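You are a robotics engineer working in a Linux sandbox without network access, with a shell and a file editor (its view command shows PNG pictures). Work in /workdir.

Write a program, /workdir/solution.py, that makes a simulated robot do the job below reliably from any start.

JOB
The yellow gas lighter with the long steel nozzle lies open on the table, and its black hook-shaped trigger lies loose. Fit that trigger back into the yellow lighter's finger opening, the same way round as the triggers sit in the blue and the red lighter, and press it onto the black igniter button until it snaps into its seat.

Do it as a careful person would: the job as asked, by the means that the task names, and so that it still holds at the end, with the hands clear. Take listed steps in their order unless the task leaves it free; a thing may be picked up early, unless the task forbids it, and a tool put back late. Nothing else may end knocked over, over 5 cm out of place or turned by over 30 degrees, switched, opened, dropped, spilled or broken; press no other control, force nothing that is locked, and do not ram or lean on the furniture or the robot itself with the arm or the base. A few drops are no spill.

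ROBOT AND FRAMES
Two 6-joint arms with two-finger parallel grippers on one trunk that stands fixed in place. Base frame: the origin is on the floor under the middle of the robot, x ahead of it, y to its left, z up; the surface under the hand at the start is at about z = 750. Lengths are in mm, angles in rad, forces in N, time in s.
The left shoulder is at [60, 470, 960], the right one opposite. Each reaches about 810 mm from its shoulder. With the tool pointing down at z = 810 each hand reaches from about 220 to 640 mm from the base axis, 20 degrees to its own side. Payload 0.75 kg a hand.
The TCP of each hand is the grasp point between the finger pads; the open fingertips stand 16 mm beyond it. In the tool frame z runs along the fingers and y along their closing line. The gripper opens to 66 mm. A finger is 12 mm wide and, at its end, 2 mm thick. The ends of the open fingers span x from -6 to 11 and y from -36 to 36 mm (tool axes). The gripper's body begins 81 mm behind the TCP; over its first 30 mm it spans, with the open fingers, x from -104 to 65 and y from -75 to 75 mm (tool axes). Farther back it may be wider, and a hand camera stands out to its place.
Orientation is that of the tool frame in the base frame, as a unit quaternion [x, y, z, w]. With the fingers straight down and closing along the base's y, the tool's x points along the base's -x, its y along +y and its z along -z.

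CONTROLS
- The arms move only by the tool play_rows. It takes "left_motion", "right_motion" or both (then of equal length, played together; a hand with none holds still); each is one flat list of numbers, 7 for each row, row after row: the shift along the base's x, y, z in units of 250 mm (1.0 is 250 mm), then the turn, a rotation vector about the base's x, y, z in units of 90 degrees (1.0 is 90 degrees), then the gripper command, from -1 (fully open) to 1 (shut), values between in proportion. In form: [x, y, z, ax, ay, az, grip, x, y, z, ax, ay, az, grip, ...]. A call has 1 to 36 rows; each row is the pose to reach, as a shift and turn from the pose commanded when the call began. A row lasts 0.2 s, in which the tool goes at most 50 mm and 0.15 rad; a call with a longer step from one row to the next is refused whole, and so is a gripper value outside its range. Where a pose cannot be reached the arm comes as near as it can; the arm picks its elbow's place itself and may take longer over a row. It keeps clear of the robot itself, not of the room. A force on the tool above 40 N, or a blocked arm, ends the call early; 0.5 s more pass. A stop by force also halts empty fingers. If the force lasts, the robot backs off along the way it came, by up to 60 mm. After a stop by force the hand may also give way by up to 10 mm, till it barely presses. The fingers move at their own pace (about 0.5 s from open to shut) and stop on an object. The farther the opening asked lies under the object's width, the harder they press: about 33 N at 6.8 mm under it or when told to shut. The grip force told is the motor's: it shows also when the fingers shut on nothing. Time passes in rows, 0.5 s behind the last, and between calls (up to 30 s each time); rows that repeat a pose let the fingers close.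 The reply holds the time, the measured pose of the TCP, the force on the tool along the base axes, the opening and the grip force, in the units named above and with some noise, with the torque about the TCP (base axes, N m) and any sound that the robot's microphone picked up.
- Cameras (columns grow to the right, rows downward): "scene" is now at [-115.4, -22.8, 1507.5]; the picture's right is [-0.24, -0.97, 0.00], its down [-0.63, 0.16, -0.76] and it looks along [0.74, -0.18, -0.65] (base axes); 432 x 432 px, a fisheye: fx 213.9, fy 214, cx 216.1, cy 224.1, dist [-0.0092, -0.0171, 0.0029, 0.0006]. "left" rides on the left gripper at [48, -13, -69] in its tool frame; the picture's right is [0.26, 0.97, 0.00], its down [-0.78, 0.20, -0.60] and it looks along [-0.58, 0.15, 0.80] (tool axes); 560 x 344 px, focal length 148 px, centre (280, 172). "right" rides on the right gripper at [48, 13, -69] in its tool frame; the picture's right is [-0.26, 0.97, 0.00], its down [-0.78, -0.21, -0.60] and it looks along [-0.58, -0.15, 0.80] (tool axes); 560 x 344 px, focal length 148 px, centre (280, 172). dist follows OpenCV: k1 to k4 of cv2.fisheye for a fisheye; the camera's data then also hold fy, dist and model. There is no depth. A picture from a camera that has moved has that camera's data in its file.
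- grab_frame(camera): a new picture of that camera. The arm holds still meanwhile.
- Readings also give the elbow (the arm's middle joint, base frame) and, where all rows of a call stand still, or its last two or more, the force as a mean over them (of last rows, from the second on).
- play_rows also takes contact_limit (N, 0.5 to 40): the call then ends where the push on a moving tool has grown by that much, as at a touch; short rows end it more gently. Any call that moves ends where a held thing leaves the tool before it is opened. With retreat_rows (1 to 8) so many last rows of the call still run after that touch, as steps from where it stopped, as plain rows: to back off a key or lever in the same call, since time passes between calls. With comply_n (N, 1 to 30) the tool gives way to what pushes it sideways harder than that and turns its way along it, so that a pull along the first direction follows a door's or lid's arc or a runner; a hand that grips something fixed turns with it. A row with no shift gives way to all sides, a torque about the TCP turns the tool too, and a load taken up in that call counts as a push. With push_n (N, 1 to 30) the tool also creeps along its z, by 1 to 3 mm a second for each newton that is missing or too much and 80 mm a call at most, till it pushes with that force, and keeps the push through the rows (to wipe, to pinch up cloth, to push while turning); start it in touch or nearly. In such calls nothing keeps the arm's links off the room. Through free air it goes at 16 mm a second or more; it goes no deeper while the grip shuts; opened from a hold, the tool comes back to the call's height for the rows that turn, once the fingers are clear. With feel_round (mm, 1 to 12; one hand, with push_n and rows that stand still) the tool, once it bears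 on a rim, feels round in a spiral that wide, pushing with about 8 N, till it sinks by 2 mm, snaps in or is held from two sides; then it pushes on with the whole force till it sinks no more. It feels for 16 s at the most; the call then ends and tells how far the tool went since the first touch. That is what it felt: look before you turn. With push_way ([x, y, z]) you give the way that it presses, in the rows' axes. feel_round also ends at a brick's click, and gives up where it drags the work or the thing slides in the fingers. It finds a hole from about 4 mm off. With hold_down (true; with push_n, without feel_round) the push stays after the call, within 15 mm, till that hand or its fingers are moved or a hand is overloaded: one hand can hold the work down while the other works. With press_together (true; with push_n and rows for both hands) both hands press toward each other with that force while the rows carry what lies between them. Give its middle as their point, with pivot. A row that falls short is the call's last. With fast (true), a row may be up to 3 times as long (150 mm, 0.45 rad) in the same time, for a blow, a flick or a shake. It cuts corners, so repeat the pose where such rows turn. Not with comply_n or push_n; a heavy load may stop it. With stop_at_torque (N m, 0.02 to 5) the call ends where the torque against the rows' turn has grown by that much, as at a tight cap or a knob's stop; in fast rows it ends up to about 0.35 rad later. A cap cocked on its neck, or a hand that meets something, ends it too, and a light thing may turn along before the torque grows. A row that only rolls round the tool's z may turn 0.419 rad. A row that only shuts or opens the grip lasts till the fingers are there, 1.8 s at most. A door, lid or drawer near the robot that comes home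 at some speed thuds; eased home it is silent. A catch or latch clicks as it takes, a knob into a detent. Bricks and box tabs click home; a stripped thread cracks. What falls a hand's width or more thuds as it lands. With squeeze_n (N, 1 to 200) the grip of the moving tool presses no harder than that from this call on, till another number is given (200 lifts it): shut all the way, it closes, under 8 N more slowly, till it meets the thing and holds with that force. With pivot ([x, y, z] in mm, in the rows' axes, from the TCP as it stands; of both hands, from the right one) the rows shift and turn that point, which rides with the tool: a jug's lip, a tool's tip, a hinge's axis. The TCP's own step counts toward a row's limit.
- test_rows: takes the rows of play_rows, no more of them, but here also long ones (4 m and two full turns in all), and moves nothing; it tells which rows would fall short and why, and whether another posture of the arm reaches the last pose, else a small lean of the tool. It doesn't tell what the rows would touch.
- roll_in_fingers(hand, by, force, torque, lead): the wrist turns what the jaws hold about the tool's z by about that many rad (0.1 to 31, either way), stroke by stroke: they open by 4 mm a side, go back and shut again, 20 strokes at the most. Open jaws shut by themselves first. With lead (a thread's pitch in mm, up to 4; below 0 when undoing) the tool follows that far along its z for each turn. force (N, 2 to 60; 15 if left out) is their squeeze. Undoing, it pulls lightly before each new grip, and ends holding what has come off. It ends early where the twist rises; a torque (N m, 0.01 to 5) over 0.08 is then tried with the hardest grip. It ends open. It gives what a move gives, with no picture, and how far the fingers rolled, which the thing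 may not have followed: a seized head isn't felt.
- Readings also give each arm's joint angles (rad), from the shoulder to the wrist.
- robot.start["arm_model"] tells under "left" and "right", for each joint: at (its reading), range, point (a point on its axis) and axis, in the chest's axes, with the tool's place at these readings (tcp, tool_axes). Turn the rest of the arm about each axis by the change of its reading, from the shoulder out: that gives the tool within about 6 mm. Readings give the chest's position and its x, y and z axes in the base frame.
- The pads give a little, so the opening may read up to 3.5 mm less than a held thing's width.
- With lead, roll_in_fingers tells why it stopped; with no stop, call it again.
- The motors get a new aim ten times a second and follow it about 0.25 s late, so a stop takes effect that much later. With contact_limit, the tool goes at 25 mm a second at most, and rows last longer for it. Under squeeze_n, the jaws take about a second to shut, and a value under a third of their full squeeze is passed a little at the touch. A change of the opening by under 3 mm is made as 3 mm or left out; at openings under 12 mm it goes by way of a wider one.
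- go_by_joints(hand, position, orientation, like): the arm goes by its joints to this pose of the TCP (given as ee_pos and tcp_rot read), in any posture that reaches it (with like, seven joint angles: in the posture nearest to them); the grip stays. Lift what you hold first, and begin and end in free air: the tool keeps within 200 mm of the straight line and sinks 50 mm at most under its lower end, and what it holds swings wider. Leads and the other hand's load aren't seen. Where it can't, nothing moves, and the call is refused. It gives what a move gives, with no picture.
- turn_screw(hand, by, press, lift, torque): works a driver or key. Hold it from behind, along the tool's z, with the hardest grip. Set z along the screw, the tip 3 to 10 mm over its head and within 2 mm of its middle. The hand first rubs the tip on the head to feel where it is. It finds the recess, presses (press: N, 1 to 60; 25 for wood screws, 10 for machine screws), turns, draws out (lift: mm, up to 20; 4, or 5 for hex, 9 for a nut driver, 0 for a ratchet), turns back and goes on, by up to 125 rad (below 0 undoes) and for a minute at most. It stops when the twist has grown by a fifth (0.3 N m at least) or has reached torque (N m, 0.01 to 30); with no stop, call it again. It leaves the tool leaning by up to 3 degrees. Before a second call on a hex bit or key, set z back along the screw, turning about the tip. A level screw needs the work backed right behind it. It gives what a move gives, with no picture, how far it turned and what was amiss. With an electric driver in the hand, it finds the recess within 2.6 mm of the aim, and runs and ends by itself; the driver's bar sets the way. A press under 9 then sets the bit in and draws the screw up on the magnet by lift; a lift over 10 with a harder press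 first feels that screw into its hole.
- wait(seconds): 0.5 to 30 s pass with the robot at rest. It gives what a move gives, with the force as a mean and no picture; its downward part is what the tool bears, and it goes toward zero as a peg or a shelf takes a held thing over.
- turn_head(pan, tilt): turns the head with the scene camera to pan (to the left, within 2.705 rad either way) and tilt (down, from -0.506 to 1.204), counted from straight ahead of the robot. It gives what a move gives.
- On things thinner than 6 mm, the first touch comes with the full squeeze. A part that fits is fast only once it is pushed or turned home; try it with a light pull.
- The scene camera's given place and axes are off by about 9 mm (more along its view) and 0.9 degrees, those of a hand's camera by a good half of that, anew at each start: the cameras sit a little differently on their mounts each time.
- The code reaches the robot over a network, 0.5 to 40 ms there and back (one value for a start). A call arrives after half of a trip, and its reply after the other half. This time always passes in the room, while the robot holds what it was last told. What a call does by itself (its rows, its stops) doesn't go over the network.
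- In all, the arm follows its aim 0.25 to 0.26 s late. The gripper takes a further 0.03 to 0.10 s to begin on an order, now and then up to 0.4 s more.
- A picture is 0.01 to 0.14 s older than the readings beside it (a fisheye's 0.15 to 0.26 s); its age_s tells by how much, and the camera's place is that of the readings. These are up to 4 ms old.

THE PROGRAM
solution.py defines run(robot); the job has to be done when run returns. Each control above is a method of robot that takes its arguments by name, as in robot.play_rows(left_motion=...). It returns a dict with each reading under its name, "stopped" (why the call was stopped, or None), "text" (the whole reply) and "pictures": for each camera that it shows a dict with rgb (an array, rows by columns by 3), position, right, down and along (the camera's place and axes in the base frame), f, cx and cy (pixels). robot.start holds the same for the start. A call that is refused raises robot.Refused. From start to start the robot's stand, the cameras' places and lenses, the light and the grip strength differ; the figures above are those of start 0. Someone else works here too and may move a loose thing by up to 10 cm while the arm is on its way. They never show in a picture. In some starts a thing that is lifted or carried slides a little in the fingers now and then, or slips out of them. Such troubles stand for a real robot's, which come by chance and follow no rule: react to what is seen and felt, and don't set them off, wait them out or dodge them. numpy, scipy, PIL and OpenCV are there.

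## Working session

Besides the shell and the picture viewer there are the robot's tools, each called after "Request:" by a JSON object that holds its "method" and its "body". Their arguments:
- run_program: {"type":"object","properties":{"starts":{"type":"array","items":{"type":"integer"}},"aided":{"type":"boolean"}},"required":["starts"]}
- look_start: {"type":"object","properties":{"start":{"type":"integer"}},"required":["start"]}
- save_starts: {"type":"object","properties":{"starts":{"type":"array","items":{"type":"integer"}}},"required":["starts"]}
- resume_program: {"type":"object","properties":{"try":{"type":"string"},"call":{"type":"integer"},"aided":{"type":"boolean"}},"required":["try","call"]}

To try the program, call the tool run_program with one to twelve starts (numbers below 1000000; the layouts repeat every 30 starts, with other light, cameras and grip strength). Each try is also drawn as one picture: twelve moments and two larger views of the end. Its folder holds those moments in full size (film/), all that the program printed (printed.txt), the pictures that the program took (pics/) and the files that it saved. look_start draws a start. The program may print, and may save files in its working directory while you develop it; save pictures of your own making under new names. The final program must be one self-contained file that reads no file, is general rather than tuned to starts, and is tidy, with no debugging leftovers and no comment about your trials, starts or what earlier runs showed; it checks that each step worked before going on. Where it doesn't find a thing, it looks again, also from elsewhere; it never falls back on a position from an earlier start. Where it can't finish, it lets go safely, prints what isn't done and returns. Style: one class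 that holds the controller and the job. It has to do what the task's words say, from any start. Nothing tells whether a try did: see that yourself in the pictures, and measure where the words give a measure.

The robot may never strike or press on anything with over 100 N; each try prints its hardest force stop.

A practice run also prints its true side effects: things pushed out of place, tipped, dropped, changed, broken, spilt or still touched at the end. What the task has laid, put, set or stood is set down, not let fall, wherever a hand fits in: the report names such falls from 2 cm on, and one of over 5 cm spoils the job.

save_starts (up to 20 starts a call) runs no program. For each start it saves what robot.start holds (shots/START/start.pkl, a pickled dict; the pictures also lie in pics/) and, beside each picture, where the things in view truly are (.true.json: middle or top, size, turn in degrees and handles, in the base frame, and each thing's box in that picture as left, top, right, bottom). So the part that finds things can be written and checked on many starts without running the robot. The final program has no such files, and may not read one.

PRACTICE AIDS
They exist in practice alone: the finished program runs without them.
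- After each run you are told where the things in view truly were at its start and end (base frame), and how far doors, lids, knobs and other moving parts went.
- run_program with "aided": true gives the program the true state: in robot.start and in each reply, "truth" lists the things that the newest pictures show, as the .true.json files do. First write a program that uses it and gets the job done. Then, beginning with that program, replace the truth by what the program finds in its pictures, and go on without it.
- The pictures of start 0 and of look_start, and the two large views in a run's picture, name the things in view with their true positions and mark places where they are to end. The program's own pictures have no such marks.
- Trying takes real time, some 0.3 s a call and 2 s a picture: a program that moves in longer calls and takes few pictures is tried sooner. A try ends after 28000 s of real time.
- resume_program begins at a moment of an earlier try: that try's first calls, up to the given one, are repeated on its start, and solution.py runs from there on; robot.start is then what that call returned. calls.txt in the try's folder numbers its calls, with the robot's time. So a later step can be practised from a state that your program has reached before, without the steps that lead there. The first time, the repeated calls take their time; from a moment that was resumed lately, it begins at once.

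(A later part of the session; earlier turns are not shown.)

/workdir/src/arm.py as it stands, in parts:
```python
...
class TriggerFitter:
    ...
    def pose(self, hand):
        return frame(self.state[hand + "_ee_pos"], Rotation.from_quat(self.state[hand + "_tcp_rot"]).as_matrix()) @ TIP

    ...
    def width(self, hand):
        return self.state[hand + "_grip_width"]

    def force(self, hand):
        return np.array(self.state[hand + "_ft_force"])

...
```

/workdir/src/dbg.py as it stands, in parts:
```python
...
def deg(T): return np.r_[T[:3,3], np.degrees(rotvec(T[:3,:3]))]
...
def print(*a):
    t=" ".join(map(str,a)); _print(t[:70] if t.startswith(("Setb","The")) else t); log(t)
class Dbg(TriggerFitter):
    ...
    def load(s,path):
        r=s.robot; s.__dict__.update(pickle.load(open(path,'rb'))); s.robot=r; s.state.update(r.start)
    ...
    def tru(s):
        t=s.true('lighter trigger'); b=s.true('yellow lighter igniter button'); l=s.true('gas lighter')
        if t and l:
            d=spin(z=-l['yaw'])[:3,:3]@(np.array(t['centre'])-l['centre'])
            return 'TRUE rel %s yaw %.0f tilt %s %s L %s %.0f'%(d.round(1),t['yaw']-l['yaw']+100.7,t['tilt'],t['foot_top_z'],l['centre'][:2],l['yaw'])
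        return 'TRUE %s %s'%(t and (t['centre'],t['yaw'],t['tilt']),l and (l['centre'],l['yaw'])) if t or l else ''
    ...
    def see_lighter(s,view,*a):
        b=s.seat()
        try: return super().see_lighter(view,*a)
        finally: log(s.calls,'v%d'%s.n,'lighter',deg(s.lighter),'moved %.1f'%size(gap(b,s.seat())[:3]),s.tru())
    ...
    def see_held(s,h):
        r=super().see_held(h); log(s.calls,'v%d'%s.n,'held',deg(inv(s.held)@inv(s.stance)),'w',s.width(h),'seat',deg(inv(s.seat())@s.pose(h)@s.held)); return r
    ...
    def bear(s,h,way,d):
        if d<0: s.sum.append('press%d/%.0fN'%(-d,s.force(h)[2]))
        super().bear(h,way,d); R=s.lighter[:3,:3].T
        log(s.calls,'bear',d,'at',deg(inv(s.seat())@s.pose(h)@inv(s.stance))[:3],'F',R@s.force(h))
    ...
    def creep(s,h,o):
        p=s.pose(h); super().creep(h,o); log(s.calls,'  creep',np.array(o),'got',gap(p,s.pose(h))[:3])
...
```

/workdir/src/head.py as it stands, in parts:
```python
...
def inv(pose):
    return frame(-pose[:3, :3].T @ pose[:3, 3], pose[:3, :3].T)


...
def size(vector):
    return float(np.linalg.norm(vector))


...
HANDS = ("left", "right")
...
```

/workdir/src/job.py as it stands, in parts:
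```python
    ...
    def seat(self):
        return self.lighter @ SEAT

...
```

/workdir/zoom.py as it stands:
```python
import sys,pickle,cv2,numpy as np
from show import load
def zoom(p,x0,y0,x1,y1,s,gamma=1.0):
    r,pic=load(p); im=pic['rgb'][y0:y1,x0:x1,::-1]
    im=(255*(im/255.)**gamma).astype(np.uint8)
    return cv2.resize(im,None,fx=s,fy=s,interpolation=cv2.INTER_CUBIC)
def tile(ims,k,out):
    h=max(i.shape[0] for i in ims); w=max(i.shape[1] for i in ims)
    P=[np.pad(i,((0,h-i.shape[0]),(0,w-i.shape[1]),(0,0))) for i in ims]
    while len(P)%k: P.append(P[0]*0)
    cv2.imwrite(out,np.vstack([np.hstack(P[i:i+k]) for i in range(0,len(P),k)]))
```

```bash
cd /workdir; cat src/arm.py; cat src/job.py; cat src/dbg.py; cat src/r1.py
```

```text
class Setback(Exception):
    """A step didn't work; the job goes on from what is then seen."""


class TriggerFitter:
    """The controller of both arms and the job."""

    def __init__(self, robot):
        self.robot = robot
        self.state = dict(robot.start)
        self.chain = {hand: self.read_chain(robot.start, hand) for hand in HANDS}
        self.mount = {}
        self.stretch = {hand: 1.0 for hand in HANDS}  # the trigger's true distance from a camera over the seen one
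        self.opening = {hand: OPEN for hand in HANDS}
        self.lead = {hand: np.zeros(6) for hand in HANDS}  # how far each joint's aim is ahead of the joint
        self.lighter = self.trigger = None  # poses, as last seen
        self.held = None  # the trigger in the frame of the hand that holds it
        self.source = None  # where that hand took it
        self.laid_in = self.snapped = False

    # Kinematics

    @staticmethod
    def read_chain(start, hand):
        model = start["arm_model"][hand]
        chest = frame(start["chest position"], turn(rotvec(np.transpose(start["chest axes"]))))
        return dict(at=np.array(model["at"])[JOINTS], range=np.array(model["range"])[JOINTS],
                    point=apply(chest, np.array(model["point"])[JOINTS]),
                    axis=unit(np.array(model["axis"])[JOINTS] @ chest[:3, :3].T),
                    tip=chest @ frame(model["tcp"], turn(rotvec(np.transpose(model["tool_axes"])))) @ TIP)

    def forward(self, hand, angles):
        """The hand's pose and its Jacobian at these joint angles."""
        chain, link = self.chain[hand], np.eye(4)
        axes, points = np.zeros((6, 3)), np.zeros((6, 3))
        for i, rotation in enumerate(turn(chain["axis"] * (angles - chain["at"])[:, None])):
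            axes[i], points[i] = link[:3, :3] @ chain["axis"][i], apply(link, chain["point"][i])
            link = link @ frame(chain["point"][i] - rotation @ chain["point"][i], rotation)
        pose = link @ chain["tip"]
        return pose, np.vstack([np.cross(axes, pose[:3, 3] - points).T, axes.T])

    def inverse(self, hand, goal, angles, free=(1, 1, 1, 1, 1, 1)):
        """Joint angles for a pose, and what they leave of the way. Where it can't be had, the place comes first."""
        weights = np.repeat([1, 10], 3)
        low, high = (self.chain[hand]["range"] + (0.04, -0.04)).T
        free = np.array(free)
        for _ in range(60):
            pose, jacobian = self.forward(hand, angles)
            miss = gap(pose, goal)
            pull = jacobian.T @ (miss * weights ** 2)
            usable = free * ~((angles <= low) & (pull < 0) | (angles >= high) & (pull > 0))
            jacobian = jacobian * weights[:, None] * usable
            step = np.linalg.solve(jacobian.T @ jacobian + (4 + size(miss * weights) ** 2) * np.eye(6), pull * usable)
            before, angles = angles, np.clip(angles + step / max(1, np.abs(step).max() / 0.3), low, high)
            if size(angles - before) < 1e-5:
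                break
        return angles, miss

    def posture(self, hand, goal):
        """Joint angles for a pose far from the present one, and what they leave of the way."""
        angles, tool = self.chain[hand]["at"].copy(), self.chain[hand]["tip"]
        twist = Rotation.from_matrix(tool[:3, :3].T @ goal[:3, :3]).as_euler("xyz")[2]
        angles, _ = self.inverse(hand, goal @ spin(z=-np.degrees(twist)), angles)
        sense = np.sign(self.chain[hand]["axis"][ROLL] @ tool[:3, 2])
        angles[ROLL] = (angles[ROLL] + sense * twist + np.pi) % (2 * np.pi) - np.pi
        return self.inverse(hand, goal, angles)

    def strain(self, hand, goal):
        """Zero where a pose is reached with room to spare in every joint."""
        angles, miss = self.posture(hand, goal)
        room = np.abs(self.chain[hand]["range"] - angles[:, None]).min(1)
        return size(miss * np.repeat([1, 60], 3)) + 100 * np.maximum(0.25 - room, 0).sum()

    def pose(self, hand):
        return frame(self.state[hand + "_ee_pos"], Rotation.from_quat(self.state[hand + "_tcp_rot"]).as_matrix()) @ TIP

    def angles(self, hand):
        """Joint angles, refined by the finer reading of the hand's place."""
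        angles = np.array(self.state[hand + "_joint angles"])[JOINTS]
        pose, jacobian = self.forward(hand, angles)
        weights = 1 / np.array([0.1] * 3 + [7e-4] * 3)
        system = np.vstack([jacobian * weights[:, None], np.eye(6) / 6e-4])
        return angles + np.linalg.lstsq(system, np.r_[gap(pose, self.pose(hand)) * weights, np.zeros(6)], rcond=None)[0]

    def width(self, hand):
        return self.state[hand + "_grip_width"]

    def force(self, hand):
        return np.array(self.state[hand + "_ft_force"])

    # Motion

    def note(self, reply):
        self.state.update(reply)
        self.snapped |= "snap" in str(reply.get("heard"))
        return reply

    def aim(self, hand, aims):
        """Play rows through these joint aims, of which the first is the present one."""
        tools = [self.forward(hand, aim)[0] @ inv(TIP) for aim in aims]
        rows = [np.r_[gap(tools[0], tool) / np.repeat([250, np.pi / 2], 3), 1 - 2 * self.opening[hand] / OPEN]
                for tool in tools[1:] + tools[-1:]]
        reply = self.note(self.robot.play_rows(**{hand + "_motion": np.ravel(rows).tolist()}))
        if reply["stopped"]:
            self.lead[hand] = np.zeros(6)
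            raise Setback(f"the {hand} arm was {reply['stopped']}")

    def play(self, hand, path):
        """Take the joints along a path, aiming far enough ahead to overcome their friction.

        The aim of a joint that is to rest is eased back, so that it doesn't creep on.
        """
        start = self.angles(hand)
        lead, way = self.lead[hand], np.zeros(6)
        aims = [start + lead]
        resting = np.abs(np.array(path) - start).max(0) < 4e-4
        for here, there in zip([start] + path, path):
            moving = np.abs(there - here) > 2e-4
            way = np.where(moving & ~resting, np.sign(there - here), way)
            needed = np.where(resting, np.clip(lead, -0.4 * PLAY, 0.4 * PLAY), np.where(lead * way < PLAY, way * PLAY, lead))
            if abs(needed - lead)[SHOULDER] > PLAY[SHOULDER]:
                aims.append(here + needed)
            lead = needed
            aims.append(there + lead)
        self.aim(hand, aims)
        end = self.angles(hand)
        slid = ((end - start) * way > 1.5e-3) | (np.abs(np.array(path) - start).max(0) > 3 * PLAY)
        self.lead[hand] = np.where(slid, way * PLAY, np.clip(aims[-1] - end, -3 * PLAY, 3 * PLAY))

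    def move(self, hand, goal, pace=20):
        """Move the fingertips on a straight line, by pace mm a row."""
        start, first = self.pose(hand), self.angles(hand)
        way = gap(start, goal)
        last, _ = self.inverse(hand, goal, first) if size(way[3:]) < 0.2 else self.posture(hand, goal)
        count = int(np.ceil(max(size(way[:3]) / pace, np.abs(last - first).sum() / 0.11, 1)))
        path = []
        for share in np.arange(1, count) / count:
            angles = first + share * (last - first)
            between = frame(start[:3, 3] + share * way[:3], self.forward(hand, angles)[0][:3, :3])
            path.append(self.inverse(hand, between, angles)[0])
        path.append(last)
        for k in range(0, count, 26):
            self.play(hand, path[k:k + 26])

    def creep(self, hand, offset):
        """Shift the fingertips a little, slowly. The shoulder, which sticks most, rests; the hand tips instead."""
        first = self.angles(hand)
        last, _ = self.inverse(hand, shift(*offset) @ self.pose(hand), first, WITHOUT_SHOULDER)
        self.play(hand, list(np.linspace(first, last, 2 + int(size(offset) / 3))[1:]))

    def raised(self, hand, angles, height):
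        """Angles that lift the fingertips, with every joint but the shoulder clearly turned."""
        goal = shift(z=height) @ self.forward(hand, angles)[0]
        return self.inverse(hand, goal, angles + (0.014, 0, 0, 0, 0, 0.025), (0, 0, 1, 1, 1, 0))[0]

    def poise(self, hand, goal, height):
        """Stop above a pose, with the shoulder already as that pose needs it."""
        angles, _ = self.inverse(hand, goal, self.angles(hand))
        self.move(hand, self.forward(hand, self.raised(hand, angles, height))[0], 6)

    def land(self, hand, locate, across, height):
        """Come down on a pose, which locate gives from a new picture, until it is met within these tolerances.

        Each time the hand first lifts a little, so that its joints stop slowly and from the same side.
        """
        goal = locate()
        for slack in np.linspace(1, 1.5, 8):
            landed, _ = self.inverse(hand, goal, self.angles(hand), WITHOUT_SHOULDER)
            lifted = self.raised(hand, landed, 10)
            self.play(hand, [lifted, *np.linspace(lifted, landed, 5)])
            goal = locate()
            miss = gap(self.pose(hand), goal)[:3]
            if size(miss[:2]) < across * slack and abs(miss[2]) < height * slack:
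                return
            goal = shift(*-np.clip(0.4 * miss, -0.8, 0.8)) @ goal
        raise Setback(f"the {hand} hand doesn't come to rest where it should")

    def bear(self, hand, way, depth):
        """Press harder along a way by aiming this much deeper, or ease off.

        Each joint gets its share of the load, so that the fingertips aren't pushed aside.
        """
        angles = self.angles(hand)
        levers = way @ self.forward(hand, angles)[1][:3]
        step = depth * SOFTNESS * levers / (SOFTNESS @ levers ** 2)
        self.aim(hand, angles + self.lead[hand] + np.linspace(0, step, 3 + int(abs(depth) / 8)))
        self.lead[hand] = self.lead[hand] + step

    def grip(self, hand, opening):
        self.opening[hand] = opening
        self.aim(hand, [self.angles(hand)] * 3)

    def rise(self, hand, height):
        """Lift the fingertips straight up until they are at least this high over the table."""
        missing = TABLE + height - self.pose(hand)[2, 3]
        if missing > 5:
            self.move(hand, shift(z=missing) @ self.pose(hand), 10)

    def travel(self, hand, goal):
        """A long move over everything on the table, with the other hand out of the way."""
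        other = HANDS[hand == "left"]
        self.park(other)
        self.rise(hand, 60)
        self.move(hand, shift(z=max(TABLE + 85 - goal[2, 3], 0)) @ goal)
        self.move(hand, goal, 10)

    def park(self, hand):
        if size(self.pose(hand)[:3, 3] - PARKING[hand]) > 50:
            self.rise(hand, 80)
            self.move(hand, frame(PARKING[hand], DOWN[:3, :3]))

    def touch(self, hand, down, expected):
        """Set the fingertips lightly on something that is expected this far below them."""
        start, first = self.pose(hand), self.angles(hand)
        lead = self.lead[hand]
        for depth in expected + np.array([6, 10, 14]):
            aim = self.inverse(hand, shift(*depth * down) @ start, first, WITHOUT_SHOULDER)[0] + lead
            self.aim(hand, np.linspace(self.angles(hand) + self.lead[hand], aim, 6))
            self.lead[hand] = aim - self.angles(hand)
            if depth - gap(start, self.pose(hand))[:3] @ down > 4.5:
                return
        raise Setback("the fingers felt nothing where they should")

    # Seeing

    def picture(self, hand):
        return channels(self.note(self.robot.grab_frame(camera=hand))["pictures"][hand]["rgb"])

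    def look(self, hand):
        """A new picture, what the hand hides in it and the camera's pose."""
        return self.picture(hand), finger_mask(self.mount[hand], self.width(hand)), self.pose(hand) @ self.mount[hand]

    def calibrate(self, hand):
        """Find how the hand's camera sits on its mount, from the open fingers in its picture."""
        for place in [None] + LOOKOUTS[hand]:
            self.visit(hand, place)
            mount, share = find_mount(self.picture(hand), hand, self.width(hand))
            if share > 0.75:
                self.mount[hand] = mount
                return
        raise Setback(f"the {hand} camera doesn't show its fingers")

    def visit(self, hand, place):
        if place is not None:
            self.travel(hand, frame(place, DOWN[:3, :3]))

    def search(self, find, name):
        """Look for a thing from where the hands are, then from above each part of the table."""
        for places in [(None, None)] + list(zip(*LOOKOUTS.values())):
            for hand, place in zip(HANDS, places):
                self.visit(hand, place)
                found = find(*self.look(hand))
                if found is not None:
                    return found
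        raise Setback(f"the {name} is nowhere to be seen")

    @staticmethod
    def follow(view, guess, fit_near, find, name):
        """A thing's pose in a new view: near its last one, else anywhere."""
        found = best([fit_near(*view, guess)])
        found = find(*view) if found is None else found
        if found is None:
            raise Setback(f"the {name} is no longer where it was")
        return found

    def seat(self):
        return self.lighter @ SEAT

    def see_lighter(self, view, limit=12):
        """Update the lighter's pose and return its seat, which may have moved by this much."""
        before, self.lighter = self.seat(), self.follow(view, self.lighter, fit_lighter, find_lighter, "lighter")
        if size(gap(before, self.seat())[:3]) > limit:
            raise Setback("the lighter has moved")
        return self.seat()

    def see_trigger(self, hand, limit):
        """Update the loose trigger's pose, which may have moved by this much."""
        view = self.look(hand)
        before, self.trigger = self.trigger, self.follow(view, self.trigger, fit_trigger, find_trigger, "trigger")
        self.trigger[:3, 3] += (self.stretch[hand] - 1) * gap(view[2], self.trigger)[:3]
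        if size(gap(before, self.trigger)[:3]) > limit:
            raise Setback("the trigger has moved")
        return self.trigger

    def see_held(self, hand):
        """Update the trigger's place in the fingers. Returns the view, with the trigger hidden in it."""
        image, hidden, eye = self.look(hand)
        found = fit_trigger(image, hidden, eye, self.pose(hand) @ self.held, (1.5, 1.5, 0.2, 4, 1, 4), 0.4, shift(-6.3, 8, 1))
        if found is None or not 8.5 < self.width(hand) < 14.5:
            raise Setback("the trigger isn't held as it should be")
        self.held = inv(self.pose(hand)) @ found[0]
        return image, hidden | cv2.dilate(silhouette(TRIGGER, inv(eye) @ found[0]), np.ones((5, 5))), eye

    def see_seat(self, hand):
        """Shift and turn of the trigger from its seat, or None if it isn't near there."""
        view = self.look(hand)
        self.see_lighter(view)
        found = fit_trigger(*view, self.seat(), (3, 3, 1, 2, 6, 8), 0.45)
        return None if found is None else coords(inv(self.seat()) @ found[0])

    # The job

    def choose(self, stance, best_side, places):
        """The hand, and its stance to the trigger, that reaches these places of the trigger with most ease."""
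        _, hand, side, lean = min(
            (sum(self.strain(hand, place @ stance(side, lean)) for place in places) + abs(lean) / 2 + 6 * (side != best_side),
             hand, side, lean) for hand in HANDS for side in (1, -1) for lean in range(-30, 31, 5))
        return hand, stance(side, lean)

    def hover(self, hand, stance):
        """Bring a hand over the seat and see the lighter from close by."""
        self.travel(hand, self.seat() @ shift(z=55) @ stance)
        self.see_lighter(self.look(hand), 40)

    def feel_table(self, hand):
        """Rest the fingertips on the table beside the trigger, and learn from that how far away it truly is."""
        def clearance():
            tips = apply(self.pose(hand), [(x, y * self.width(hand) / 2, 0) for x in (-5, 5) for y in (-1, 1)])
            return apply(inv(self.trigger), tips)[:, 2].min() + TRIGGER_REST

        self.touch(hand, -self.trigger[:3, 2], clearance())
        self.see_trigger(hand, 6)
        if abs(clearance()) > 6:
            raise Setback("the fingers didn't reach the table beside the trigger")
        self.stretch[hand] *= 1 - clearance() / (inv(self.trigger) @ self.pose(hand) @ self.mount[hand])[2, 3]

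    def pick(self, hand, stance):
        """Straddle the trigger's hook, grip it and lift it."""
        self.travel(hand, self.trigger @ shift(z=60) @ stance)
        self.grip(hand, 30)
        self.move(hand, self.see_trigger(hand, 40) @ shift(z=35) @ stance, 8)
        self.poise(hand, self.see_trigger(hand, 12) @ stance, 20)
        self.land(hand, lambda: self.see_trigger(hand, 8) @ shift(z=7) @ stance, 2.2, 3)
        self.feel_table(hand)
        self.land(hand, lambda: self.see_trigger(hand, 8) @ stance, 1.1, 1.1)
        self.source, self.held = self.pose(hand), inv(self.pose(hand)) @ self.trigger
        self.grip(hand, 0)
        self.see_held(hand)
        self.creep(hand, (0, 0, 12))
        self.rise(hand, 32)
        self.see_held(hand)

    def release(self, hand):
        self.grip(hand, 20)
        self.held = None
        self.creep(hand, (0, 0, 14))

    def insert(self, hand, stance):
        """Carry the trigger over the opening, set it down on its seat and let go."""
        def goal(seat, height):
            slant = coords(stance @ self.held)
            if size(slant[3:5]) > 0.25:
                raise Setback("the trigger has tipped in the fingers")
            level = frame(self.held[:3, 3], stance[:3, :3].T @ turn((0, 0, slant[5])))
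            return seat @ self.offset @ shift(z=height) @ inv(level)

        def locate(height, limit=12):
            return goal(self.see_lighter(self.see_held(hand), limit), height)

        self.move(hand, goal(self.seat(), 26), 10)
        self.poise(hand, locate(6, 30), 16)
        self.land(hand, lambda: locate(9), 1, 1.5)
        self.creep(hand, gap(self.pose(hand), goal(self.seat(), 5.5))[2] * np.array([0, 0, 1]))
        self.release(hand)
        self.laid_in = True

    def press(self, hand, stance):
        """Press on the trigger with shut fingers, harder and harder, until it snaps in."""
        miss = self.see_seat(hand)
        if miss is None or size(miss[:2]) > 4 or abs(miss[5]) > 0.25:
            self.laid_in = False
            raise Setback("the trigger doesn't lie on its seat")
        self.grip(hand, 0)
        self.move(hand, self.seat() @ shift(z=30) @ stance, 8)
        self.poise(hand, self.see_lighter(self.look(hand)) @ stance, 18)
        self.land(hand, lambda: self.see_lighter(self.look(hand)) @ shift(z=6) @ stance, 1.2, 2)
        down, depth = -self.lighter[:3, 2], 0
        self.creep(hand, down * (apply(inv(self.seat()), (self.pose(hand) @ inv(stance))[:3, 3])[2] - 1))
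        try:
            while not self.snapped and depth < 60 and self.force(hand) @ -down < 34:
                self.bear(hand, down, 4)
                depth += 4
            self.bear(hand, down, -depth)
        except Setback as error:
            print(f"Setback: {error}")
        self.creep(hand, (0, 0, 14))
        self.rise(hand, 50)
        self.grip(hand, 40)
        if not self.snapped:
            raise Setback("the trigger didn't snap in")

    def attempt(self):
        for hand in set(HANDS) - set(self.mount):
            self.calibrate(hand)
        self.lighter = self.search(find_lighter, "yellow lighter")
        if not self.laid_in:
            self.trigger = self.search(find_trigger, "trigger")
            hand, stance = self.choose(holding, -1, [self.trigger, self.seat()])
            self.hover(hand, stance)
            self.pick(hand, stance)
            self.insert(hand, stance)
        hand, stance = self.choose(pressing, 1, [self.seat()])
        self.hover(hand, stance)
        if not self.snapped:
            self.press(hand, stance)
        miss = self.see_seat(hand)
        if miss is None or size(miss[:2]) > 3 or abs(miss[5]) > 0.2:
            self.snapped = False
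            raise Setback("the trigger isn't seen in its seat")

    def withdraw(self):
        """Put back what a hand still holds, then lift and open both."""
        for hand in HANDS:
            if self.held is not None and self.opening[hand] == 0:
                if self.width(hand) > 3:
                    self.travel(hand, shift(z=20) @ self.source)
                    self.land(hand, lambda: self.source, 3, 2)
                self.release(hand)
            self.rise(hand, 70)
            if self.opening[hand] != OPEN:
                self.grip(hand, OPEN)

    def run(self):
        for _ in range(ATTEMPTS):
            try:
                self.withdraw()
                self.attempt()
                trouble = None
                break
            except (Setback, self.robot.Refused) as error:
                trouble = error
                print(f"Setback: {error}")
        self.withdraw()
        for hand in HANDS:
            self.park(hand)
        print("The trigger has snapped into its seat." if trouble is None else f"The trigger isn't fitted: {trouble}")


import pickle, traceback
np.set_printoptions(precision=1, suppress=True, linewidth=170)
def deg(T): return np.r_[T[:3,3], np.degrees(rotvec(T[:3,:3]))]
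_print=print
def log(*a):
    with open('log.txt','a') as f: _print(*a,file=f)
def print(*a):
    t=" ".join(map(str,a)); _print(t[:70] if t.startswith(("Setb","The")) else t); log(t)
class Dbg(TriggerFitter):
    def __init__(s, robot):
        s.n=0; s.calls=0; s.log=[]; s.stance=np.eye(4); s.sum=[]; super().__init__(robot)
    def note(s, reply):
        s.calls+=1
        if reply.get('heard') or reply.get('stopped'): log('   call',s.calls,'HEARD',reply.get('heard'),'STOPPED',reply.get('stopped')); s.sum.append('%s@%d'%(reply.get('heard') or 'STOP',s.calls))
        return super().note(reply)
    def keep(s,tag):
        pickle.dump({k:v for k,v in s.__dict__.items() if k!='robot'},open(f'state_{tag}_{s.calls}.pkl','wb')); log('KEPT',tag,'after call',s.calls)
    def load(s,path):
        r=s.robot; s.__dict__.update(pickle.load(open(path,'rb'))); s.robot=r; s.state.update(r.start)
    def look(s,hand):
        v=super().look(hand); s.n+=1
        pickle.dump(dict(rgb=v[0][...,:3].astype(np.uint8),hand=hand,pose=s.pose(hand),mount=s.mount[hand],width=s.width(hand),truth=s.state.get('truth'),call=s.calls,lighter=s.lighter,trigger=s.trigger,held=s.held),open(f'view_{s.n:03d}_{hand}.pkl','wb'))
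        return v
    def true(s,name):
        c=[t for t in s.state.get('truth',[]) if t['name']==name and (t['centre'][0]<530 or t['centre'][1]>-200)]
        return c[0] if c else None
    def tru(s):
        t=s.true('lighter trigger'); b=s.true('yellow lighter igniter button'); l=s.true('gas lighter')
        if t and l:
            d=spin(z=-l['yaw'])[:3,:3]@(np.array(t['centre'])-l['centre'])
            return 'TRUE rel %s yaw %.0f tilt %s %s L %s %.0f'%(d.round(1),t['yaw']-l['yaw']+100.7,t['tilt'],t['foot_top_z'],l['centre'][:2],l['yaw'])
        return 'TRUE %s %s'%(t and (t['centre'],t['yaw'],t['tilt']),l and (l['centre'],l['yaw'])) if t or l else ''
    def search(s,find,name):
        r=super().search(find,name); log(s.calls,'v%d'%s.n,'found',name,deg(r),s.tru()); return r
    def choose(s,f,side,places):
        h,st=super().choose(f,side,places); s.stance=st; z=st[:3,2]; lean=round(np.degrees(np.arctan2(z[1],-z[2]))); side=int(np.sign(st[1,0]))
        log(s.calls,'choose',h,'side',side,'lean',lean,[round(s.strain(h,p@st)) for p in places]); s.sum.append('%s%+d/%d'%(h[0],side,lean)); return h,st
    offset=np.eye(4)
    def see_lighter(s,view,*a):
        b=s.seat()
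        try: return super().see_lighter(view,*a)
        finally: log(s.calls,'v%d'%s.n,'lighter',deg(s.lighter),'moved %.1f'%size(gap(b,s.seat())[:3]),s.tru())
    def see_trigger(s,h,*a):
        b=s.trigger.copy()
        try: return super().see_trigger(h,*a)
        finally: log(s.calls,'v%d'%s.n,'trigger',deg(s.trigger),'moved %.1f'%size(gap(b,s.trigger)[:3]),'hand',deg(inv(s.trigger)@s.pose(h)@inv(s.stance)),s.tru())
    def see_held(s,h):
        r=super().see_held(h); log(s.calls,'v%d'%s.n,'held',deg(inv(s.held)@inv(s.stance)),'w',s.width(h),'seat',deg(inv(s.seat())@s.pose(h)@s.held)); return r
    def see_seat(s,h):
        r=super().see_seat(h); e=None if r is None else np.r_[r[:3],np.degrees(r[3:])]; log(s.calls,'v%d'%s.n,'seat',e); s.sum.append('seat%s'%(e if e is None else e[[0,1,4,5]])); return r
    def pick(s,h,stance):
        s.keep('pick'); return super().pick(h,stance)
    def insert(s,h,stance):
        s.keep('insert'); return super().insert(h,stance)
    def release(s,h):
        s.keep('release'); e=None if s.held is None else deg(inv(s.seat())@s.pose(h)@s.held); log(s.calls,'release at',e); s.sum.append('rel%s'%e[:3]); super().release(h); s.look(h); log(s.calls,'v%d'%s.n,'released',s.tru())
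    def feel_table(s,h):
        super().feel_table(h); log(s.calls,'stretch %.3f'%s.stretch[h])
    def press(s,h,stance):
        s.keep('press'); return super().press(h,stance)
    def withdraw(s):
        s.keep('withdraw'); return super().withdraw()
    def bear(s,h,way,d):
        if d<0: s.sum.append('press%d/%.0fN'%(-d,s.force(h)[2]))
        super().bear(h,way,d); R=s.lighter[:3,:3].T
        log(s.calls,'bear',d,'at',deg(inv(s.seat())@s.pose(h)@inv(s.stance))[:3],'F',R@s.force(h))
    def land(s,h,loc,*a):
        E=[]
        def f():
            g=loc(); E.append(gap(g,s.pose(h))); return g
        try: return super().land(h,f,*a)
        finally: log(s.calls,'  land',*[e[:3] for e in E[1:]],np.degrees(E[-1][3:]) if E else ''); s.sum.append('L%d'%(len(E)-1))
    def creep(s,h,o):
        p=s.pose(h); super().creep(h,o); log(s.calls,'  creep',np.array(o),'got',gap(p,s.pose(h))[:3])
    def touch(s,h,*a):
        n=s.calls; p=s.pose(h); r=super().touch(h,*a); log(s.calls,'  touch',s.calls-n,gap(p,s.pose(h))[:3],s.pose(h)[:3,3],'F',s.force(h)); return r
    def play(s,hand,path):
        q=s.angles(hand); l=s.lead[hand].copy(); super().play(hand,path)
        s.log.append(dict(hand=hand,q0=q,path=np.array(path),q1=s.angles(hand),lead=l,lead1=s.lead[hand].copy(),F=s.force(hand),call=s.calls))
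        pickle.dump(s.log,open('plays.pkl','wb'))

def run(robot):
    c=Dbg(robot)
    try: c.run()
    except Exception: print(traceback.format_exc())
    print(*c.sum)
```

```bash
cd /workdir; ls runs | tail -20; cat lg.py; cat sv.py; python3 lg.py 047_start13 0 200 | cut -c1-200
```

```text
044_start4
044_start5
044_start6
044_start7
045_start5
045_start7
046_start2
046_start3
046_start7
046_start9
047_start10
047_start11
047_start13
047_start14
047_start15
047_start16
047_start17
047_start7
048_start10
049_start10
import sys,re,glob
t=open(sorted(glob.glob(f'runs/{sys.argv[1]}'))[0]+'/log.txt').read()
t=re.sub(r'(\d)\.0\b',r'\1',t); t=re.sub(r'(\d)\.(?=[ \]])',r'\1',t); t=re.sub(r' +',' ',t).replace('[ ','[').replace(' ]',']').replace('TRUE ','T ')
a,b=(int(sys.argv[2]),int(sys.argv[3])) if len(sys.argv)>3 else (0,9999); n=0
for l in t.split('\n'):
    m=re.match(r'(\d+) ',l)
    if m: n=int(m.group(1))
    if a<=n<=b and (len(sys.argv)<5 or re.search(sys.argv[4],l)): print(l)
import sys,pickle,cv2,numpy as np,glob
from zoom import tile
def show(paths,s=1.5,k=2,out='v/a.png',crop=None,gamma=.7):
    ims=[]
    for p in paths:
        v=pickle.load(open(p,'rb')); im=(255*(v['rgb'][:,:,::-1]/255)**gamma).astype(np.uint8)
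        if crop: im=im[crop[1]:crop[3],crop[0]:crop[2]]
        im=cv2.resize(im,None,fx=s,fy=s,interpolation=cv2.INTER_CUBIC); cv2.putText(im,p.split('/')[-1][:-4]+' c%d'%v['call'],(5,18),0,.6,(0,0,255),2); ims.append(im)
    tile(ims,k,out)
if __name__=='__main__':
    run=sorted(glob.glob(f'runs/{sys.argv[1]}*'))[0]; s=float(sys.argv[2]); k=int(sys.argv[3]); crop=None if sys.argv[4]=='-' else eval(sys.argv[4])
    show([glob.glob(f'{run}/view_{int(n):03d}*')[0] for n in sys.argv[5:]],s,k,crop=crop)
KEPT withdraw after call 0
8 v3 found yellow lighter [380.1 13.9 751.5 0.6 0.9 -1.7] T rel [54 -92 -3] yaw 11 tilt 0 [750, 758] L [381, 5] 0
9 v4 found trigger [428.1 -77.9 750.5 1 0.5 10.3] T rel [54 -92 -3] yaw 11 tilt 0 [750, 758] L [381, 5] 0
9 choose right side -1 lean 5 [0, 0]
15 v5 lighter [381.9 4.6 750.2 -0.7 -0.3 -1.6] moved 9.5 T rel [54 -92 -3] yaw 11 tilt 0 [750, 758] L [381, 5] 0
KEPT pick after call 15
19 v6 trigger [434.2 -88.1 757.4 -1.3 -1.3 10.2] moved 13.7 hand [-5 6.9 50 2.1 1.9 0.5] T rel [54 -92 -3] yaw 11 tilt 0 [750, 758] L [381, 5] 0
21 v7 trigger [434.3 -88.2 757 -1.2 -2.1 9.9] moved 0.5 hand [0.5 0.9 36 0.5 0.6 0.4] T rel [54 -92 -3] yaw 11 tilt 0 [750, 758] L [381, 5] 0
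23 v8 trigger [434.4 -88.2 756.4 -1 -2.1 9.9] moved 0.5 hand [-1.1 -1.4 20.7 -3.8 1.2 0.5] T rel [54 -92 -3] yaw 11 tilt 0 [750, 758] L [381, 5] 0
25 v9 trigger [434.3 -88.5 756.4 -0.9 -1.5 9.9] moved 0.3 hand [2.8 0.7 9.8 -0.4 0 -0.1] T rel [54 -92 -3] yaw 11 tilt 0 [750, 758] L [381, 5] 0
27 v10 trigger [434.3 -88.8 756.1 -0.7 -1.6 9.8] moved 0.4 hand [1.1 -0.2 6.9 -0.5 0.3 0.1] T rel [54 -92 -3] yaw 11 tilt 0 [750, 758] L [381, 5] 0
27 land [2.6 1.2 2.8] [1.1 -0.1 -0.1] [-0.6 0.2 0.1]
29 touch 2 [0.8 1 -10.9] [428.2 -78.4 750.6] F [1.4 2.8 11.6]
30 v11 trigger [434.4 -88.6 755.9 -0 -1 10.1] moved 0.3 hand [1.7 0.5 -3.9 0.8 -2.7 -0.2] T rel [54 -92 -3] yaw 11 tilt 0 [750, 758] L [381, 5] 0
30 stretch 1.033
31 v12 trigger [435 -87.1 753.5 -0.1 -0.9 10.2] moved 2.9 hand [0.8 -0.9 -1.5 0.8 -2.9 -0.3] T rel [54 -92 -3] yaw 11 tilt 0 [750, 758] L [381, 5] 0
33 v13 trigger [434.7 -87.3 753.4 -0.3 -1.4 9.9] moved 0.4 hand [-0.2 1.3 1.2 1.8 -1.3 -0] T rel [54 -92 -3] yaw 11 tilt 0 [750, 758] L [381, 5] 0
35 v14 trigger [434.8 -87.2 753.6 -0.3 -1.3 10] moved 0.2 hand [-0.4 0.1 -0.9 1.1 -2 -0.3] T rel [54 -92 -3] yaw 11 tilt 0 [750, 758] L [381, 5] 0
35 land [-0.4 1.3 1.4] [-0.3 0.1 -0.9] [1.4 -1.8 -0.2]
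37 v15 held [0.8 1.4 -2 6.6 -1.9 1.1] w 11.6 seat [97.4 -82.3 -6.2 -4.6 -1.8 17.1]
38 creep [0 0 12] got [-0.2 -0.4 11]
40 v16 held [0.9 3.1 -2.3 4.8 -1.1 -0.6] w 11.2 seat [98.7 -83.7 26.6 -4.4 -0.7 18.8]
KEPT insert after call 40
42 v17 held [0.8 5.3 -2.4 4.4 -0 -5.6] w 9.9 seat [1.3 -4.7 21.6 -5.3 -1 5.3]
42 v17 lighter [381.9 4.1 750 -1 -0.4 -1.8] moved 0.5 T rel [-30 -2 23] yaw -0 tilt 2 [775, 785] L [381, 5] 0
44 v18 held [0.8 5.4 -2.5 0.4 0.2 -7.9] w 9.9 seat [0.5 0.2 22.2 -2.6 -1.5 2.5]
44 v18 lighter [381.8 4.5 749.3 -0.4 -0.3 -1.5] moved 0.6 T rel [-31 2 24] yaw -5 tilt 2 [776, 786] L [381, 5] 0
46 v19 held [0.7 5.4 -2.7 0.5 0.7 -7.9] w 9.9 seat [-0.9 -0.3 7.7 -1.2 -0.6 0]
46 v19 lighter [381.8 3.9 749.8 -1.4 -0.4 -1.8] moved 0.5 T rel [-32 2 8] yaw -7 tilt 1 [761, 770] L [381, 5] 0
48 land [-0.9 0.1 -1.6] [0.2 0.3 0.3]
Setback: the trigger isn't held as it should be
KEPT withdraw after call 48
KEPT release after call 48
48 release at [1 0.4 10.5 -0.6 -0.5 -0.1]
50 creep [0 0 14] got [0.4 0.5 13.3]
51 v21 released T rel [-31 2 3] yaw -0 tilt 13 [750, 770] L [381, 5] 0
55 v23 found yellow lighter [381.7 4.9 749.7 -0.5 -0.1 -1.4] T rel [-31 2 3] yaw -0 tilt 13 [750, 770] L [381, 5] 0
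69 v27 found trigger [352 7 767.5 -4.6 2.1 -2.7] T rel [-31 2 3] yaw -0 tilt 13 [750, 770] L [381, 5] 0
69 choose left side -1 lean 0 [0, 0]
75 v28 lighter [385 11.4 748.3 0.5 0.4 -1.7] moved 7.4 T rel [-31 2 3] yaw -0 tilt 13 [750, 770] L [381, 5] 0
KEPT pick after call 75
79 v29 trigger [352.1 13 761.8 -4.6 3.7 -2.9] moved 8.2 hand [-4.1 -4.6 61.5 0.5 -1.2 -0] T rel [-31 2 3] yaw -0 tilt 13 [750, 770] L [381, 5] 0
81 v30 trigger [352.1 13 761.8 -4.6 3.7 -2.9] moved 0 hand [0.4 -0.5 37.5 -0.3 -0.7 0] T rel [-31 2 3] yaw -0 tilt 13 [750, 770] L [381, 5] 0
Setback: the trigger is no longer where it was
KEPT withdraw after call 81
84 v31 found yellow lighter [384.4 10.9 748.9 -0.3 0.4 -1.8] T rel [-31 2 3] yaw -0 tilt 13 [750, 770] L [381, 5] 0
94 v35 found trigger [351.9 6.7 768.1 -4.5 1.9 -2.9] T rel [-31 2 3] yaw -0 tilt 13 [750, 770] L [381, 5] 0
94 choose left side -1 lean 0 [0, 0]
100 v36 lighter [384.5 11.5 748.7 0.6 0.4 -1.7] moved 0.5 T rel [-31 2 3] yaw -0 tilt 13 [750, 770] L [381, 5] 0
KEPT pick after call 100
104 v37 trigger [351.9 6.7 768.1 -4.5 1.9 -2.9] moved 0 hand [-2.3 2.6 54.9 0.3 0.6 0.1] T rel [-31 2 3] yaw -0 tilt 13 [750, 770] L [381, 5] 0
Setback: the trigger is no longer where it was
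KEPT withdraw after call 104
106 v38 found yellow lighter [384.4 10.9 749.1 0 0.3 -1.8] T rel [-31 2 3] yaw -0 tilt 13 [750, 770] L [381, 5] 0
117 v42 found trigger [351.4 6.7 767.6 -5.1 2 -2.6] T rel [-31 2 3] yaw -0 tilt 13 [750, 770] L [381, 5] 0
117 choose left side -1 lean 0 [0, 0]
122 v43 lighter [384.7 11.4 748.7 0.7 0.3 -1.8] moved 0.5 T rel [-31 2 3] yaw -0 tilt 13 [750, 770] L [381, 5] 0
KEPT pick after call 122
126 v44 trigger [351.4 6.7 767.6 -5.1 2 -2.6] moved 0 hand [-0.9 1.3 57.1 -0 0.1 0.3] T rel [-31 2 3] yaw -0 tilt 13 [750, 770] L [381, 5] 0
Setback: the trigger is no longer where it was
KEPT withdraw after call 126
The trigger isn't fitted: the trigger is no longer where it was
r-1/5 L2 L2 L1 rel[1 0.4 10.5] l-1/0 l-1/0 l-1/0
```

View /workdir/start0/pics/000_scene.png

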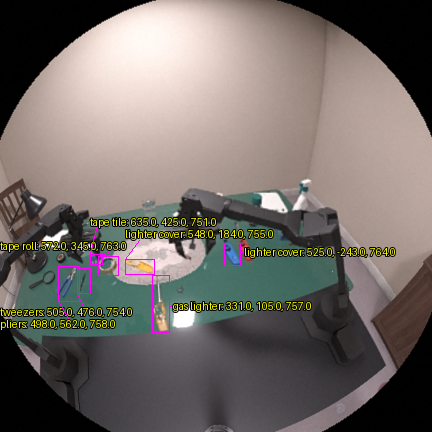

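```bash
cd /workdir; cat src/x40.py src/x41.py; for s in 7 10 11 14 15 16 17; do echo == $s; python3 lg.py 047_start$s 0 999 'held|KEPT (insert|release)|release' | cut -c1-170; done
```

```text
def run(robot):
    c=Dbg(robot); rng=np.random.default_rng(1); out=[]
    for h,P,lean in (('right',(345,58),15),('left',(295,115),0),('left',(345,115),-10)):
        G=pointing((P[0],P[1],800),-1,lean); c.travel(h,G); c.settle(h,G,2,2)
        for name,lift,sh,rows in (('e6',6,0,1),('e12',12,0,1),('e12r3',12,0,3),('s12',12,1,1),('s12r3',12,1,3)):
            c.move(h,shift(z=15)@G); c.move(h,G,6)
            q=c.angles(h); lead=c.lead[h].copy(); cmd=q+lead; tgt=q.copy(); res=[]; qs=[]
            free=(1,sh,1,1,1,1)
            for k in range(9):
                T=shift(*rng.uniform(-1.5,1.5,3))@c.forward(h,q)[0]
                new,_=c.inverse(h,T,q,free)
                if sh:
                    up,_=c.inverse(h,shift(z=lift)@T,new); up=up+(0.012,0,0,0,0,0.02); d=up-new; up=up+np.sign(d)*PLAY; land=new-np.sign(d)*PLAY
                else:
                    up,_=c.inverse(h,shift(z=lift)@T,new+(0.002*lift,0,0,0,0,0.02),(0,0,1,1,1,0)); land=new.copy(); up[1]=land[1]=q[1]+0.4*lead[1]
                c.aim(h,[cmd,up,up]+list(np.linspace(up,land,rows+1)[1:])); cmd=land
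                if k: res.append(gap(T,c.pose(h))[:3]); qs.append((c.angles(h)-new)*1e3)
            c.lead[h]=cmd-c.angles(h)
            log(h,lean,name,'mean',np.mean(res,0),'sd',np.std(res,0),'max',np.abs(res-np.mean(res,0)).max(0),'q mean',np.mean(qs,0),'sd',np.std(qs,0))
def run(robot):
    c=Dbg(robot); c.load('/workdir/runs/047_start10/state_withdraw_80.pkl'); h='left'; c.calls=0
    c.lead[h]=np.array([-2.8,9.4,6,2.6,-3.2,-3.8])*1e-3
    def st(tag):
        c.look(h); t=c.true('lighter trigger'); w=c.true('ignition wire')
        print(tag,(inv(c.seat())@c.pose(h)@inv(c.stance))[:3,3],'Fz',c.force(h)[2],c.tru()[5:],w and w['centre'])
    st('start'); start,first,lead=c.pose(h),c.angles(h),c.lead[h]; cmd=first+lead
    try:
        for d in range(1,9):
            aim=c.inverse(h,shift(z=-d)@start,first,WITHOUT_SHOULDER)[0]+lead; c.aim(h,np.linspace(cmd,aim,3)); cmd=aim; st(d)
    except Setback as e: print('Setback',str(e)[70:]); st('x')
    print({k:v for k,v in c.true('lighter trigger').items() if k!='box'})
== 7
38 v16 held [0.2 0.8 -0.2 0.9 -1.8 -0.1] w 11.5 seat [93.5 -79.4 -6.4 2.7 -0.9 18.5]
41 v17 held [0.2 0.8 -0.3 0.8 -1.2 0.2] w 11.5 seat [94 -78.5 24.3 2 0.3 18.6]
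KEPT insert after call 41
43 v18 held [0.2 0.8 -0.3 0.9 -0.9 0.6] w 11.5 seat [1 -2.2 25.5 -1.7 0 -0.4]
45 v19 held [0.2 0.8 -0.3 0.6 -0.8 0.6] w 11.5 seat [-0.3 -0.1 22.7 -3 -0.6 0.6]
47 v20 held [0.1 0.8 -0.2 0.7 -0.4 0.8] w 11.5 seat [0.9 -0.5 8.9 -0.5 0.4 -0.1]
49 v21 held [0.1 0.7 -0.1 0.6 -0.6 0.8] w 11.5 seat [-0.3 0.2 8.9 -0.6 0.6 0]
KEPT release after call 50
50 release at [-0.8 0.6 5.8 0.6 0.3 -0.2]
53 v22 released T rel [-31 1 3] yaw -6 tilt 13 [751, 770] L [381, 55] 0
== 10
43 v17 held [0.9 0.1 -0.4 1.4 0.2 0.2] w 11.5 seat [94.6 -78.9 -12.6 -0.3 1.1 19.6]
46 v18 held [0.9 0.3 -0.5 0.9 -0.3 1] w 11.5 seat [97.8 -80.9 19.3 0.4 2.1 19.1]
KEPT insert after call 46
48 v19 held [0.9 0.4 -0.6 1.1 -0.5 0.7] w 11.5 seat [-0.3 -2.4 34.8 -1.8 0.8 0]
50 v20 held [0.9 0.4 -0.7 1.1 -0.7 0.7] w 11.5 seat [-1.3 3.2 16.1 2.8 2.6 -0.1]
52 v21 held [1 0.3 -0.7 0.6 -0.9 0.7] w 11.5 seat [0.2 -1.4 9.9 0.6 1.7 -0.1]
54 v22 held [0.9 0.4 -0.8 0.9 -1 0.8] w 11.5 seat [1.2 -1 9.6 -0.2 2 -0.2]
56 v23 held [0.9 0.4 -0.9 1.2 -1.3 0.9] w 11.5 seat [1.2 -1.7 10.4 -0.4 2 0.2]
58 v24 held [0.9 0.5 -0.9 0.8 -1 0.5] w 11.5 seat [-1.2 0.5 6.9 -0.1 1.7 0.2]
60 v25 held [0.9 0.5 -1 0.5 -0.7 0.5] w 11.5 seat [-0.7 0.6 8.5 0.6 1.8 -0]
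KEPT release after call 61
61 release at [-0.2 0.7 4.7 0 1 0.3]
64 v26 released T rel [-30 2 3] yaw -9 tilt 12 [751, 769] L [381, 105] 0
== 11
25 v11 held [0.7 1.1 0.5 -0.7 -0.8 2.4] w 11.7 seat [100.7 -80.1 -2.2 -0 0.4 17.3]
28 v12 held [0.7 1.1 0.4 -0.9 -0.6 2.3] w 11.7 seat [101.9 -80.9 27.9 1.3 1.2 17.4]
KEPT insert after call 28
30 v13 held [0.7 1.2 0.2 0.8 -0.5 1.8] w 11.6 seat [-0.7 -2 35.4 -1.6 0.9 0.1]
32 v14 held [0.8 1.2 0.5 -1.4 -0.6 2.3] w 11.6 seat [-3.2 -0.4 19.2 5.1 1.4 -6.7]
34 v15 held [0.7 1.1 0.3 -0.5 -0.9 2.3] w 11.6 seat [0.3 1.2 8.3 1.1 1.4 -0.2]
36 v16 held [0.7 1.1 0.3 -0.6 -1.3 2.3] w 11.6 seat [-0 0.3 8.6 0.8 1.9 -0.2]
KEPT release after call 37
37 release at [-0.4 0.7 5.3 0.6 1 0]
40 v17 released T rel [-29 3 3] yaw -6 tilt 12 [750, 769] L [381, 55] 0
== 14
33 v15 held [0.4 0.8 -0.2 2.2 -0.6 0.3] w 11.6 seat [89.7 -88.5 -6.4 -5.6 0.4 19.1]
36 v16 held [0.4 0.8 -0.5 2 -0.4 0.3] w 11.6 seat [90.3 -90.5 19.4 -3.9 1.6 19]
KEPT insert after call 36
38 v17 held [0.3 0.8 -0.7 2.1 -0.3 0.9] w 11.6 seat [0 -3.8 34.6 -3.2 0.5 -0.7]
40 v18 held [0.4 0.8 -0.7 1.5 -0.6 0.9] w 11.6 seat [-1.7 2.7 16.9 3.3 2.3 -4.9]
42 v19 held [0.4 1 -0.9 3.1 -0.9 1.1] w 11.6 seat [0.2 -1.4 9.6 -2.6 1.6 -0.1]
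44 v20 held [0.5 1 -0.8 2.3 -1.4 1.3] w 11.6 seat [-0.5 -0.1 8.5 -1.5 2.1 -0.4]
KEPT release after call 45
45 release at [0.6 -0.1 5.5 -2 1.2 -0]
48 v21 released T rel [-31 1.5 3] yaw -7 tilt 13 [750, 769] L [380, 108] 1
== 15
25 v11 held [0.3 -0.7 0.1 1.9 -1.8 1.5] w 11.9 seat [94.6 -77.7 -7.8 1.5 -0.3 17]
28 v12 held [0.4 -0.6 -0.1 1.9 -1.5 1.7] w 11.9 seat [96 -77.5 25.6 0.4 0.6 17.2]
KEPT insert after call 28
30 v13 held [0.4 1.9 -0.3 1.7 -0.7 -0.1] w 11.2 seat [-0.3 -3.5 23.8 -2.9 -0.4 2.1]
32 v14 held [0.4 1.9 -0.3 1.3 -0.4 0] w 11.2 seat [-0.2 -2 21.5 -3.6 -1 0.1]
34 v15 held [0.4 2 -0.5 1.4 0.2 0.5] w 11.2 seat [1.6 2.1 13.4 -0.9 -0.2 -0.4]
36 v16 held [0.3 1.8 -0.3 0.7 0.5 0.4] w 11.2 seat [0.2 -0.5 7.3 -0.3 -0.7 0.2]
38 v17 held [0.3 1.8 -0.2 0.4 0.7 0.5] w 11.2 seat [-1.4 0.3 8 -0.6 -0.5 -0.2]
40 v18 held [0.3 1.8 -0.3 0.6 1 0.8] w 11.2 seat [0.3 0.3 9.9 -0.8 -1.1 -0.4]
KEPT release after call 41
41 release at [-0.2 -1.1 2.9 0.3 -1.3 -0.6]
44 v19 released T rel [-31 0.5 4] yaw -9 tilt 3 [756, 766] L [380, 54] -1
== 16
51 v20 held [0.5 0.1 -0.1 1 -0.9 0.2] w 11.8 seat [96.6 -80.3 -6.9 -2.9 1.5 18.9]
54 v21 held [0.5 0.2 -0.3 0.7 -1.1 0.1] w 11.8 seat [98.4 -81.1 20.3 -1 2.5 19.1]
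KEPT insert after call 54
56 v22 held [0.6 0.3 -0.5 0.7 -1.5 0.1] w 11.8 seat [-0.2 -3.2 37.2 -1.6 1.8 -0.6]
58 v23 held [0.6 0.4 -0.8 0.9 -1.5 -0] w 11.8 seat [-1.9 3.3 17.2 3.4 2.6 -0.2]
60 v24 held [0.5 0.3 -0.9 -0.5 -1.1 -0.1] w 11.8 seat [-0.8 0.2 8.6 1.3 2.3 0.1]
62 v25 held [0.5 0.4 -1.2 -0 -0.9 0.3] w 11.8 seat [1.2 -2.7 11.4 0.6 1.7 -0.3]
64 v26 held [0.5 0.5 -1.4 -0.2 -0.9 0] w 11.8 seat [0.6 0.3 9.6 1 1.4 0.4]
KEPT release after call 65
65 release at [-0.7 0.8 4.6 0.7 0.8 0.4]
68 v27 released T rel [-30 2 3] yaw -6 tilt 12 [751, 769] L [331, 105] 0
== 17
27 v12 held [0.6 0.3 -1.4 3.9 -1.9 1] w 11.5 seat [102 -84.6 0.7 -1.9 -1.9 16.5]
30 v13 held [0.7 0.5 -1.7 3.5 -1.5 1.2] w 11.5 seat [103.2 -82.4 29.4 -2.6 -0.8 16.6]
KEPT insert after call 30
32 v14 held [0.7 0.7 -2.1 4.7 -1.4 1.4] w 11.5 seat [0.5 -1.7 25 -5.5 0.4 -0.2]
34 v15 held [0.7 0.7 -2.1 3.5 -1.1 1.4] w 11.5 seat [-0.6 -0.3 22.3 -5.7 0.1 0.2]
36 v16 held [0.7 0.7 -2.2 3.5 -0.9 1.7] w 11.5 seat [-1.2 -1.4 7 -3.9 0.5 -0.4]
38 v17 held [0.7 0.7 -2.3 2.8 -0.7 1.5] w 11.5 seat [-1.3 0.7 9.7 -3 1.1 0.3]
40 v18 held [0.7 0.7 -2.3 2.6 -0.6 1.4] w 11.5 seat [0.1 0 9.4 -2.6 0.5 0.2]
KEPT release after call 41
41 release at [-0 -0 4.9 -2.5 0.4 0.1]
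44 v19 released T rel [-31 2 3] yaw -8 tilt 13 [750, 769] L [381, 4] 0
```

```bash
cd /workdir; cat > src/x50.py <<'EOF'
import glob
def run(robot):
    c=Dbg(robot)
    for p in glob.glob('/workdir/runs/047_*/state_release_*.pkl'):
        st=pickle.load(open(p,'rb'))['state']
        if all(size(np.array(st[h+'_ee_pos'])-robot.start[h+'_ee_pos'])<1.5 for h in HANDS): c.load(p); print(p)
    h=[k for k in HANDS if c.opening[k]==0][0]; c.calls=0
    def st(tag):
        try: c.see_lighter(c.see_held(h))
        except Setback as e: print('x',e)
        print(tag,deg(inv(c.seat())@c.pose(h)@c.held),'F',c.force(h),'w',c.width(h),c.tru()[5:],c.snapped)
    st('start'); down=-c.lighter[:3,2]
    try:
        for d in range(4):
            c.creep(h,down*1.2); st('c')
            if (inv(c.seat())@c.pose(h)@c.held)[2,3]<1.5: break
        for d in range(10):
            c.bear(h,down,4); st('b')
            if c.snapped: break
    except Setback as e: print('Setback',str(e)); st('x')
EOF
./mk.sh head.py arm.py job.py dbg.py x50.py
```

```text
(no output)
```

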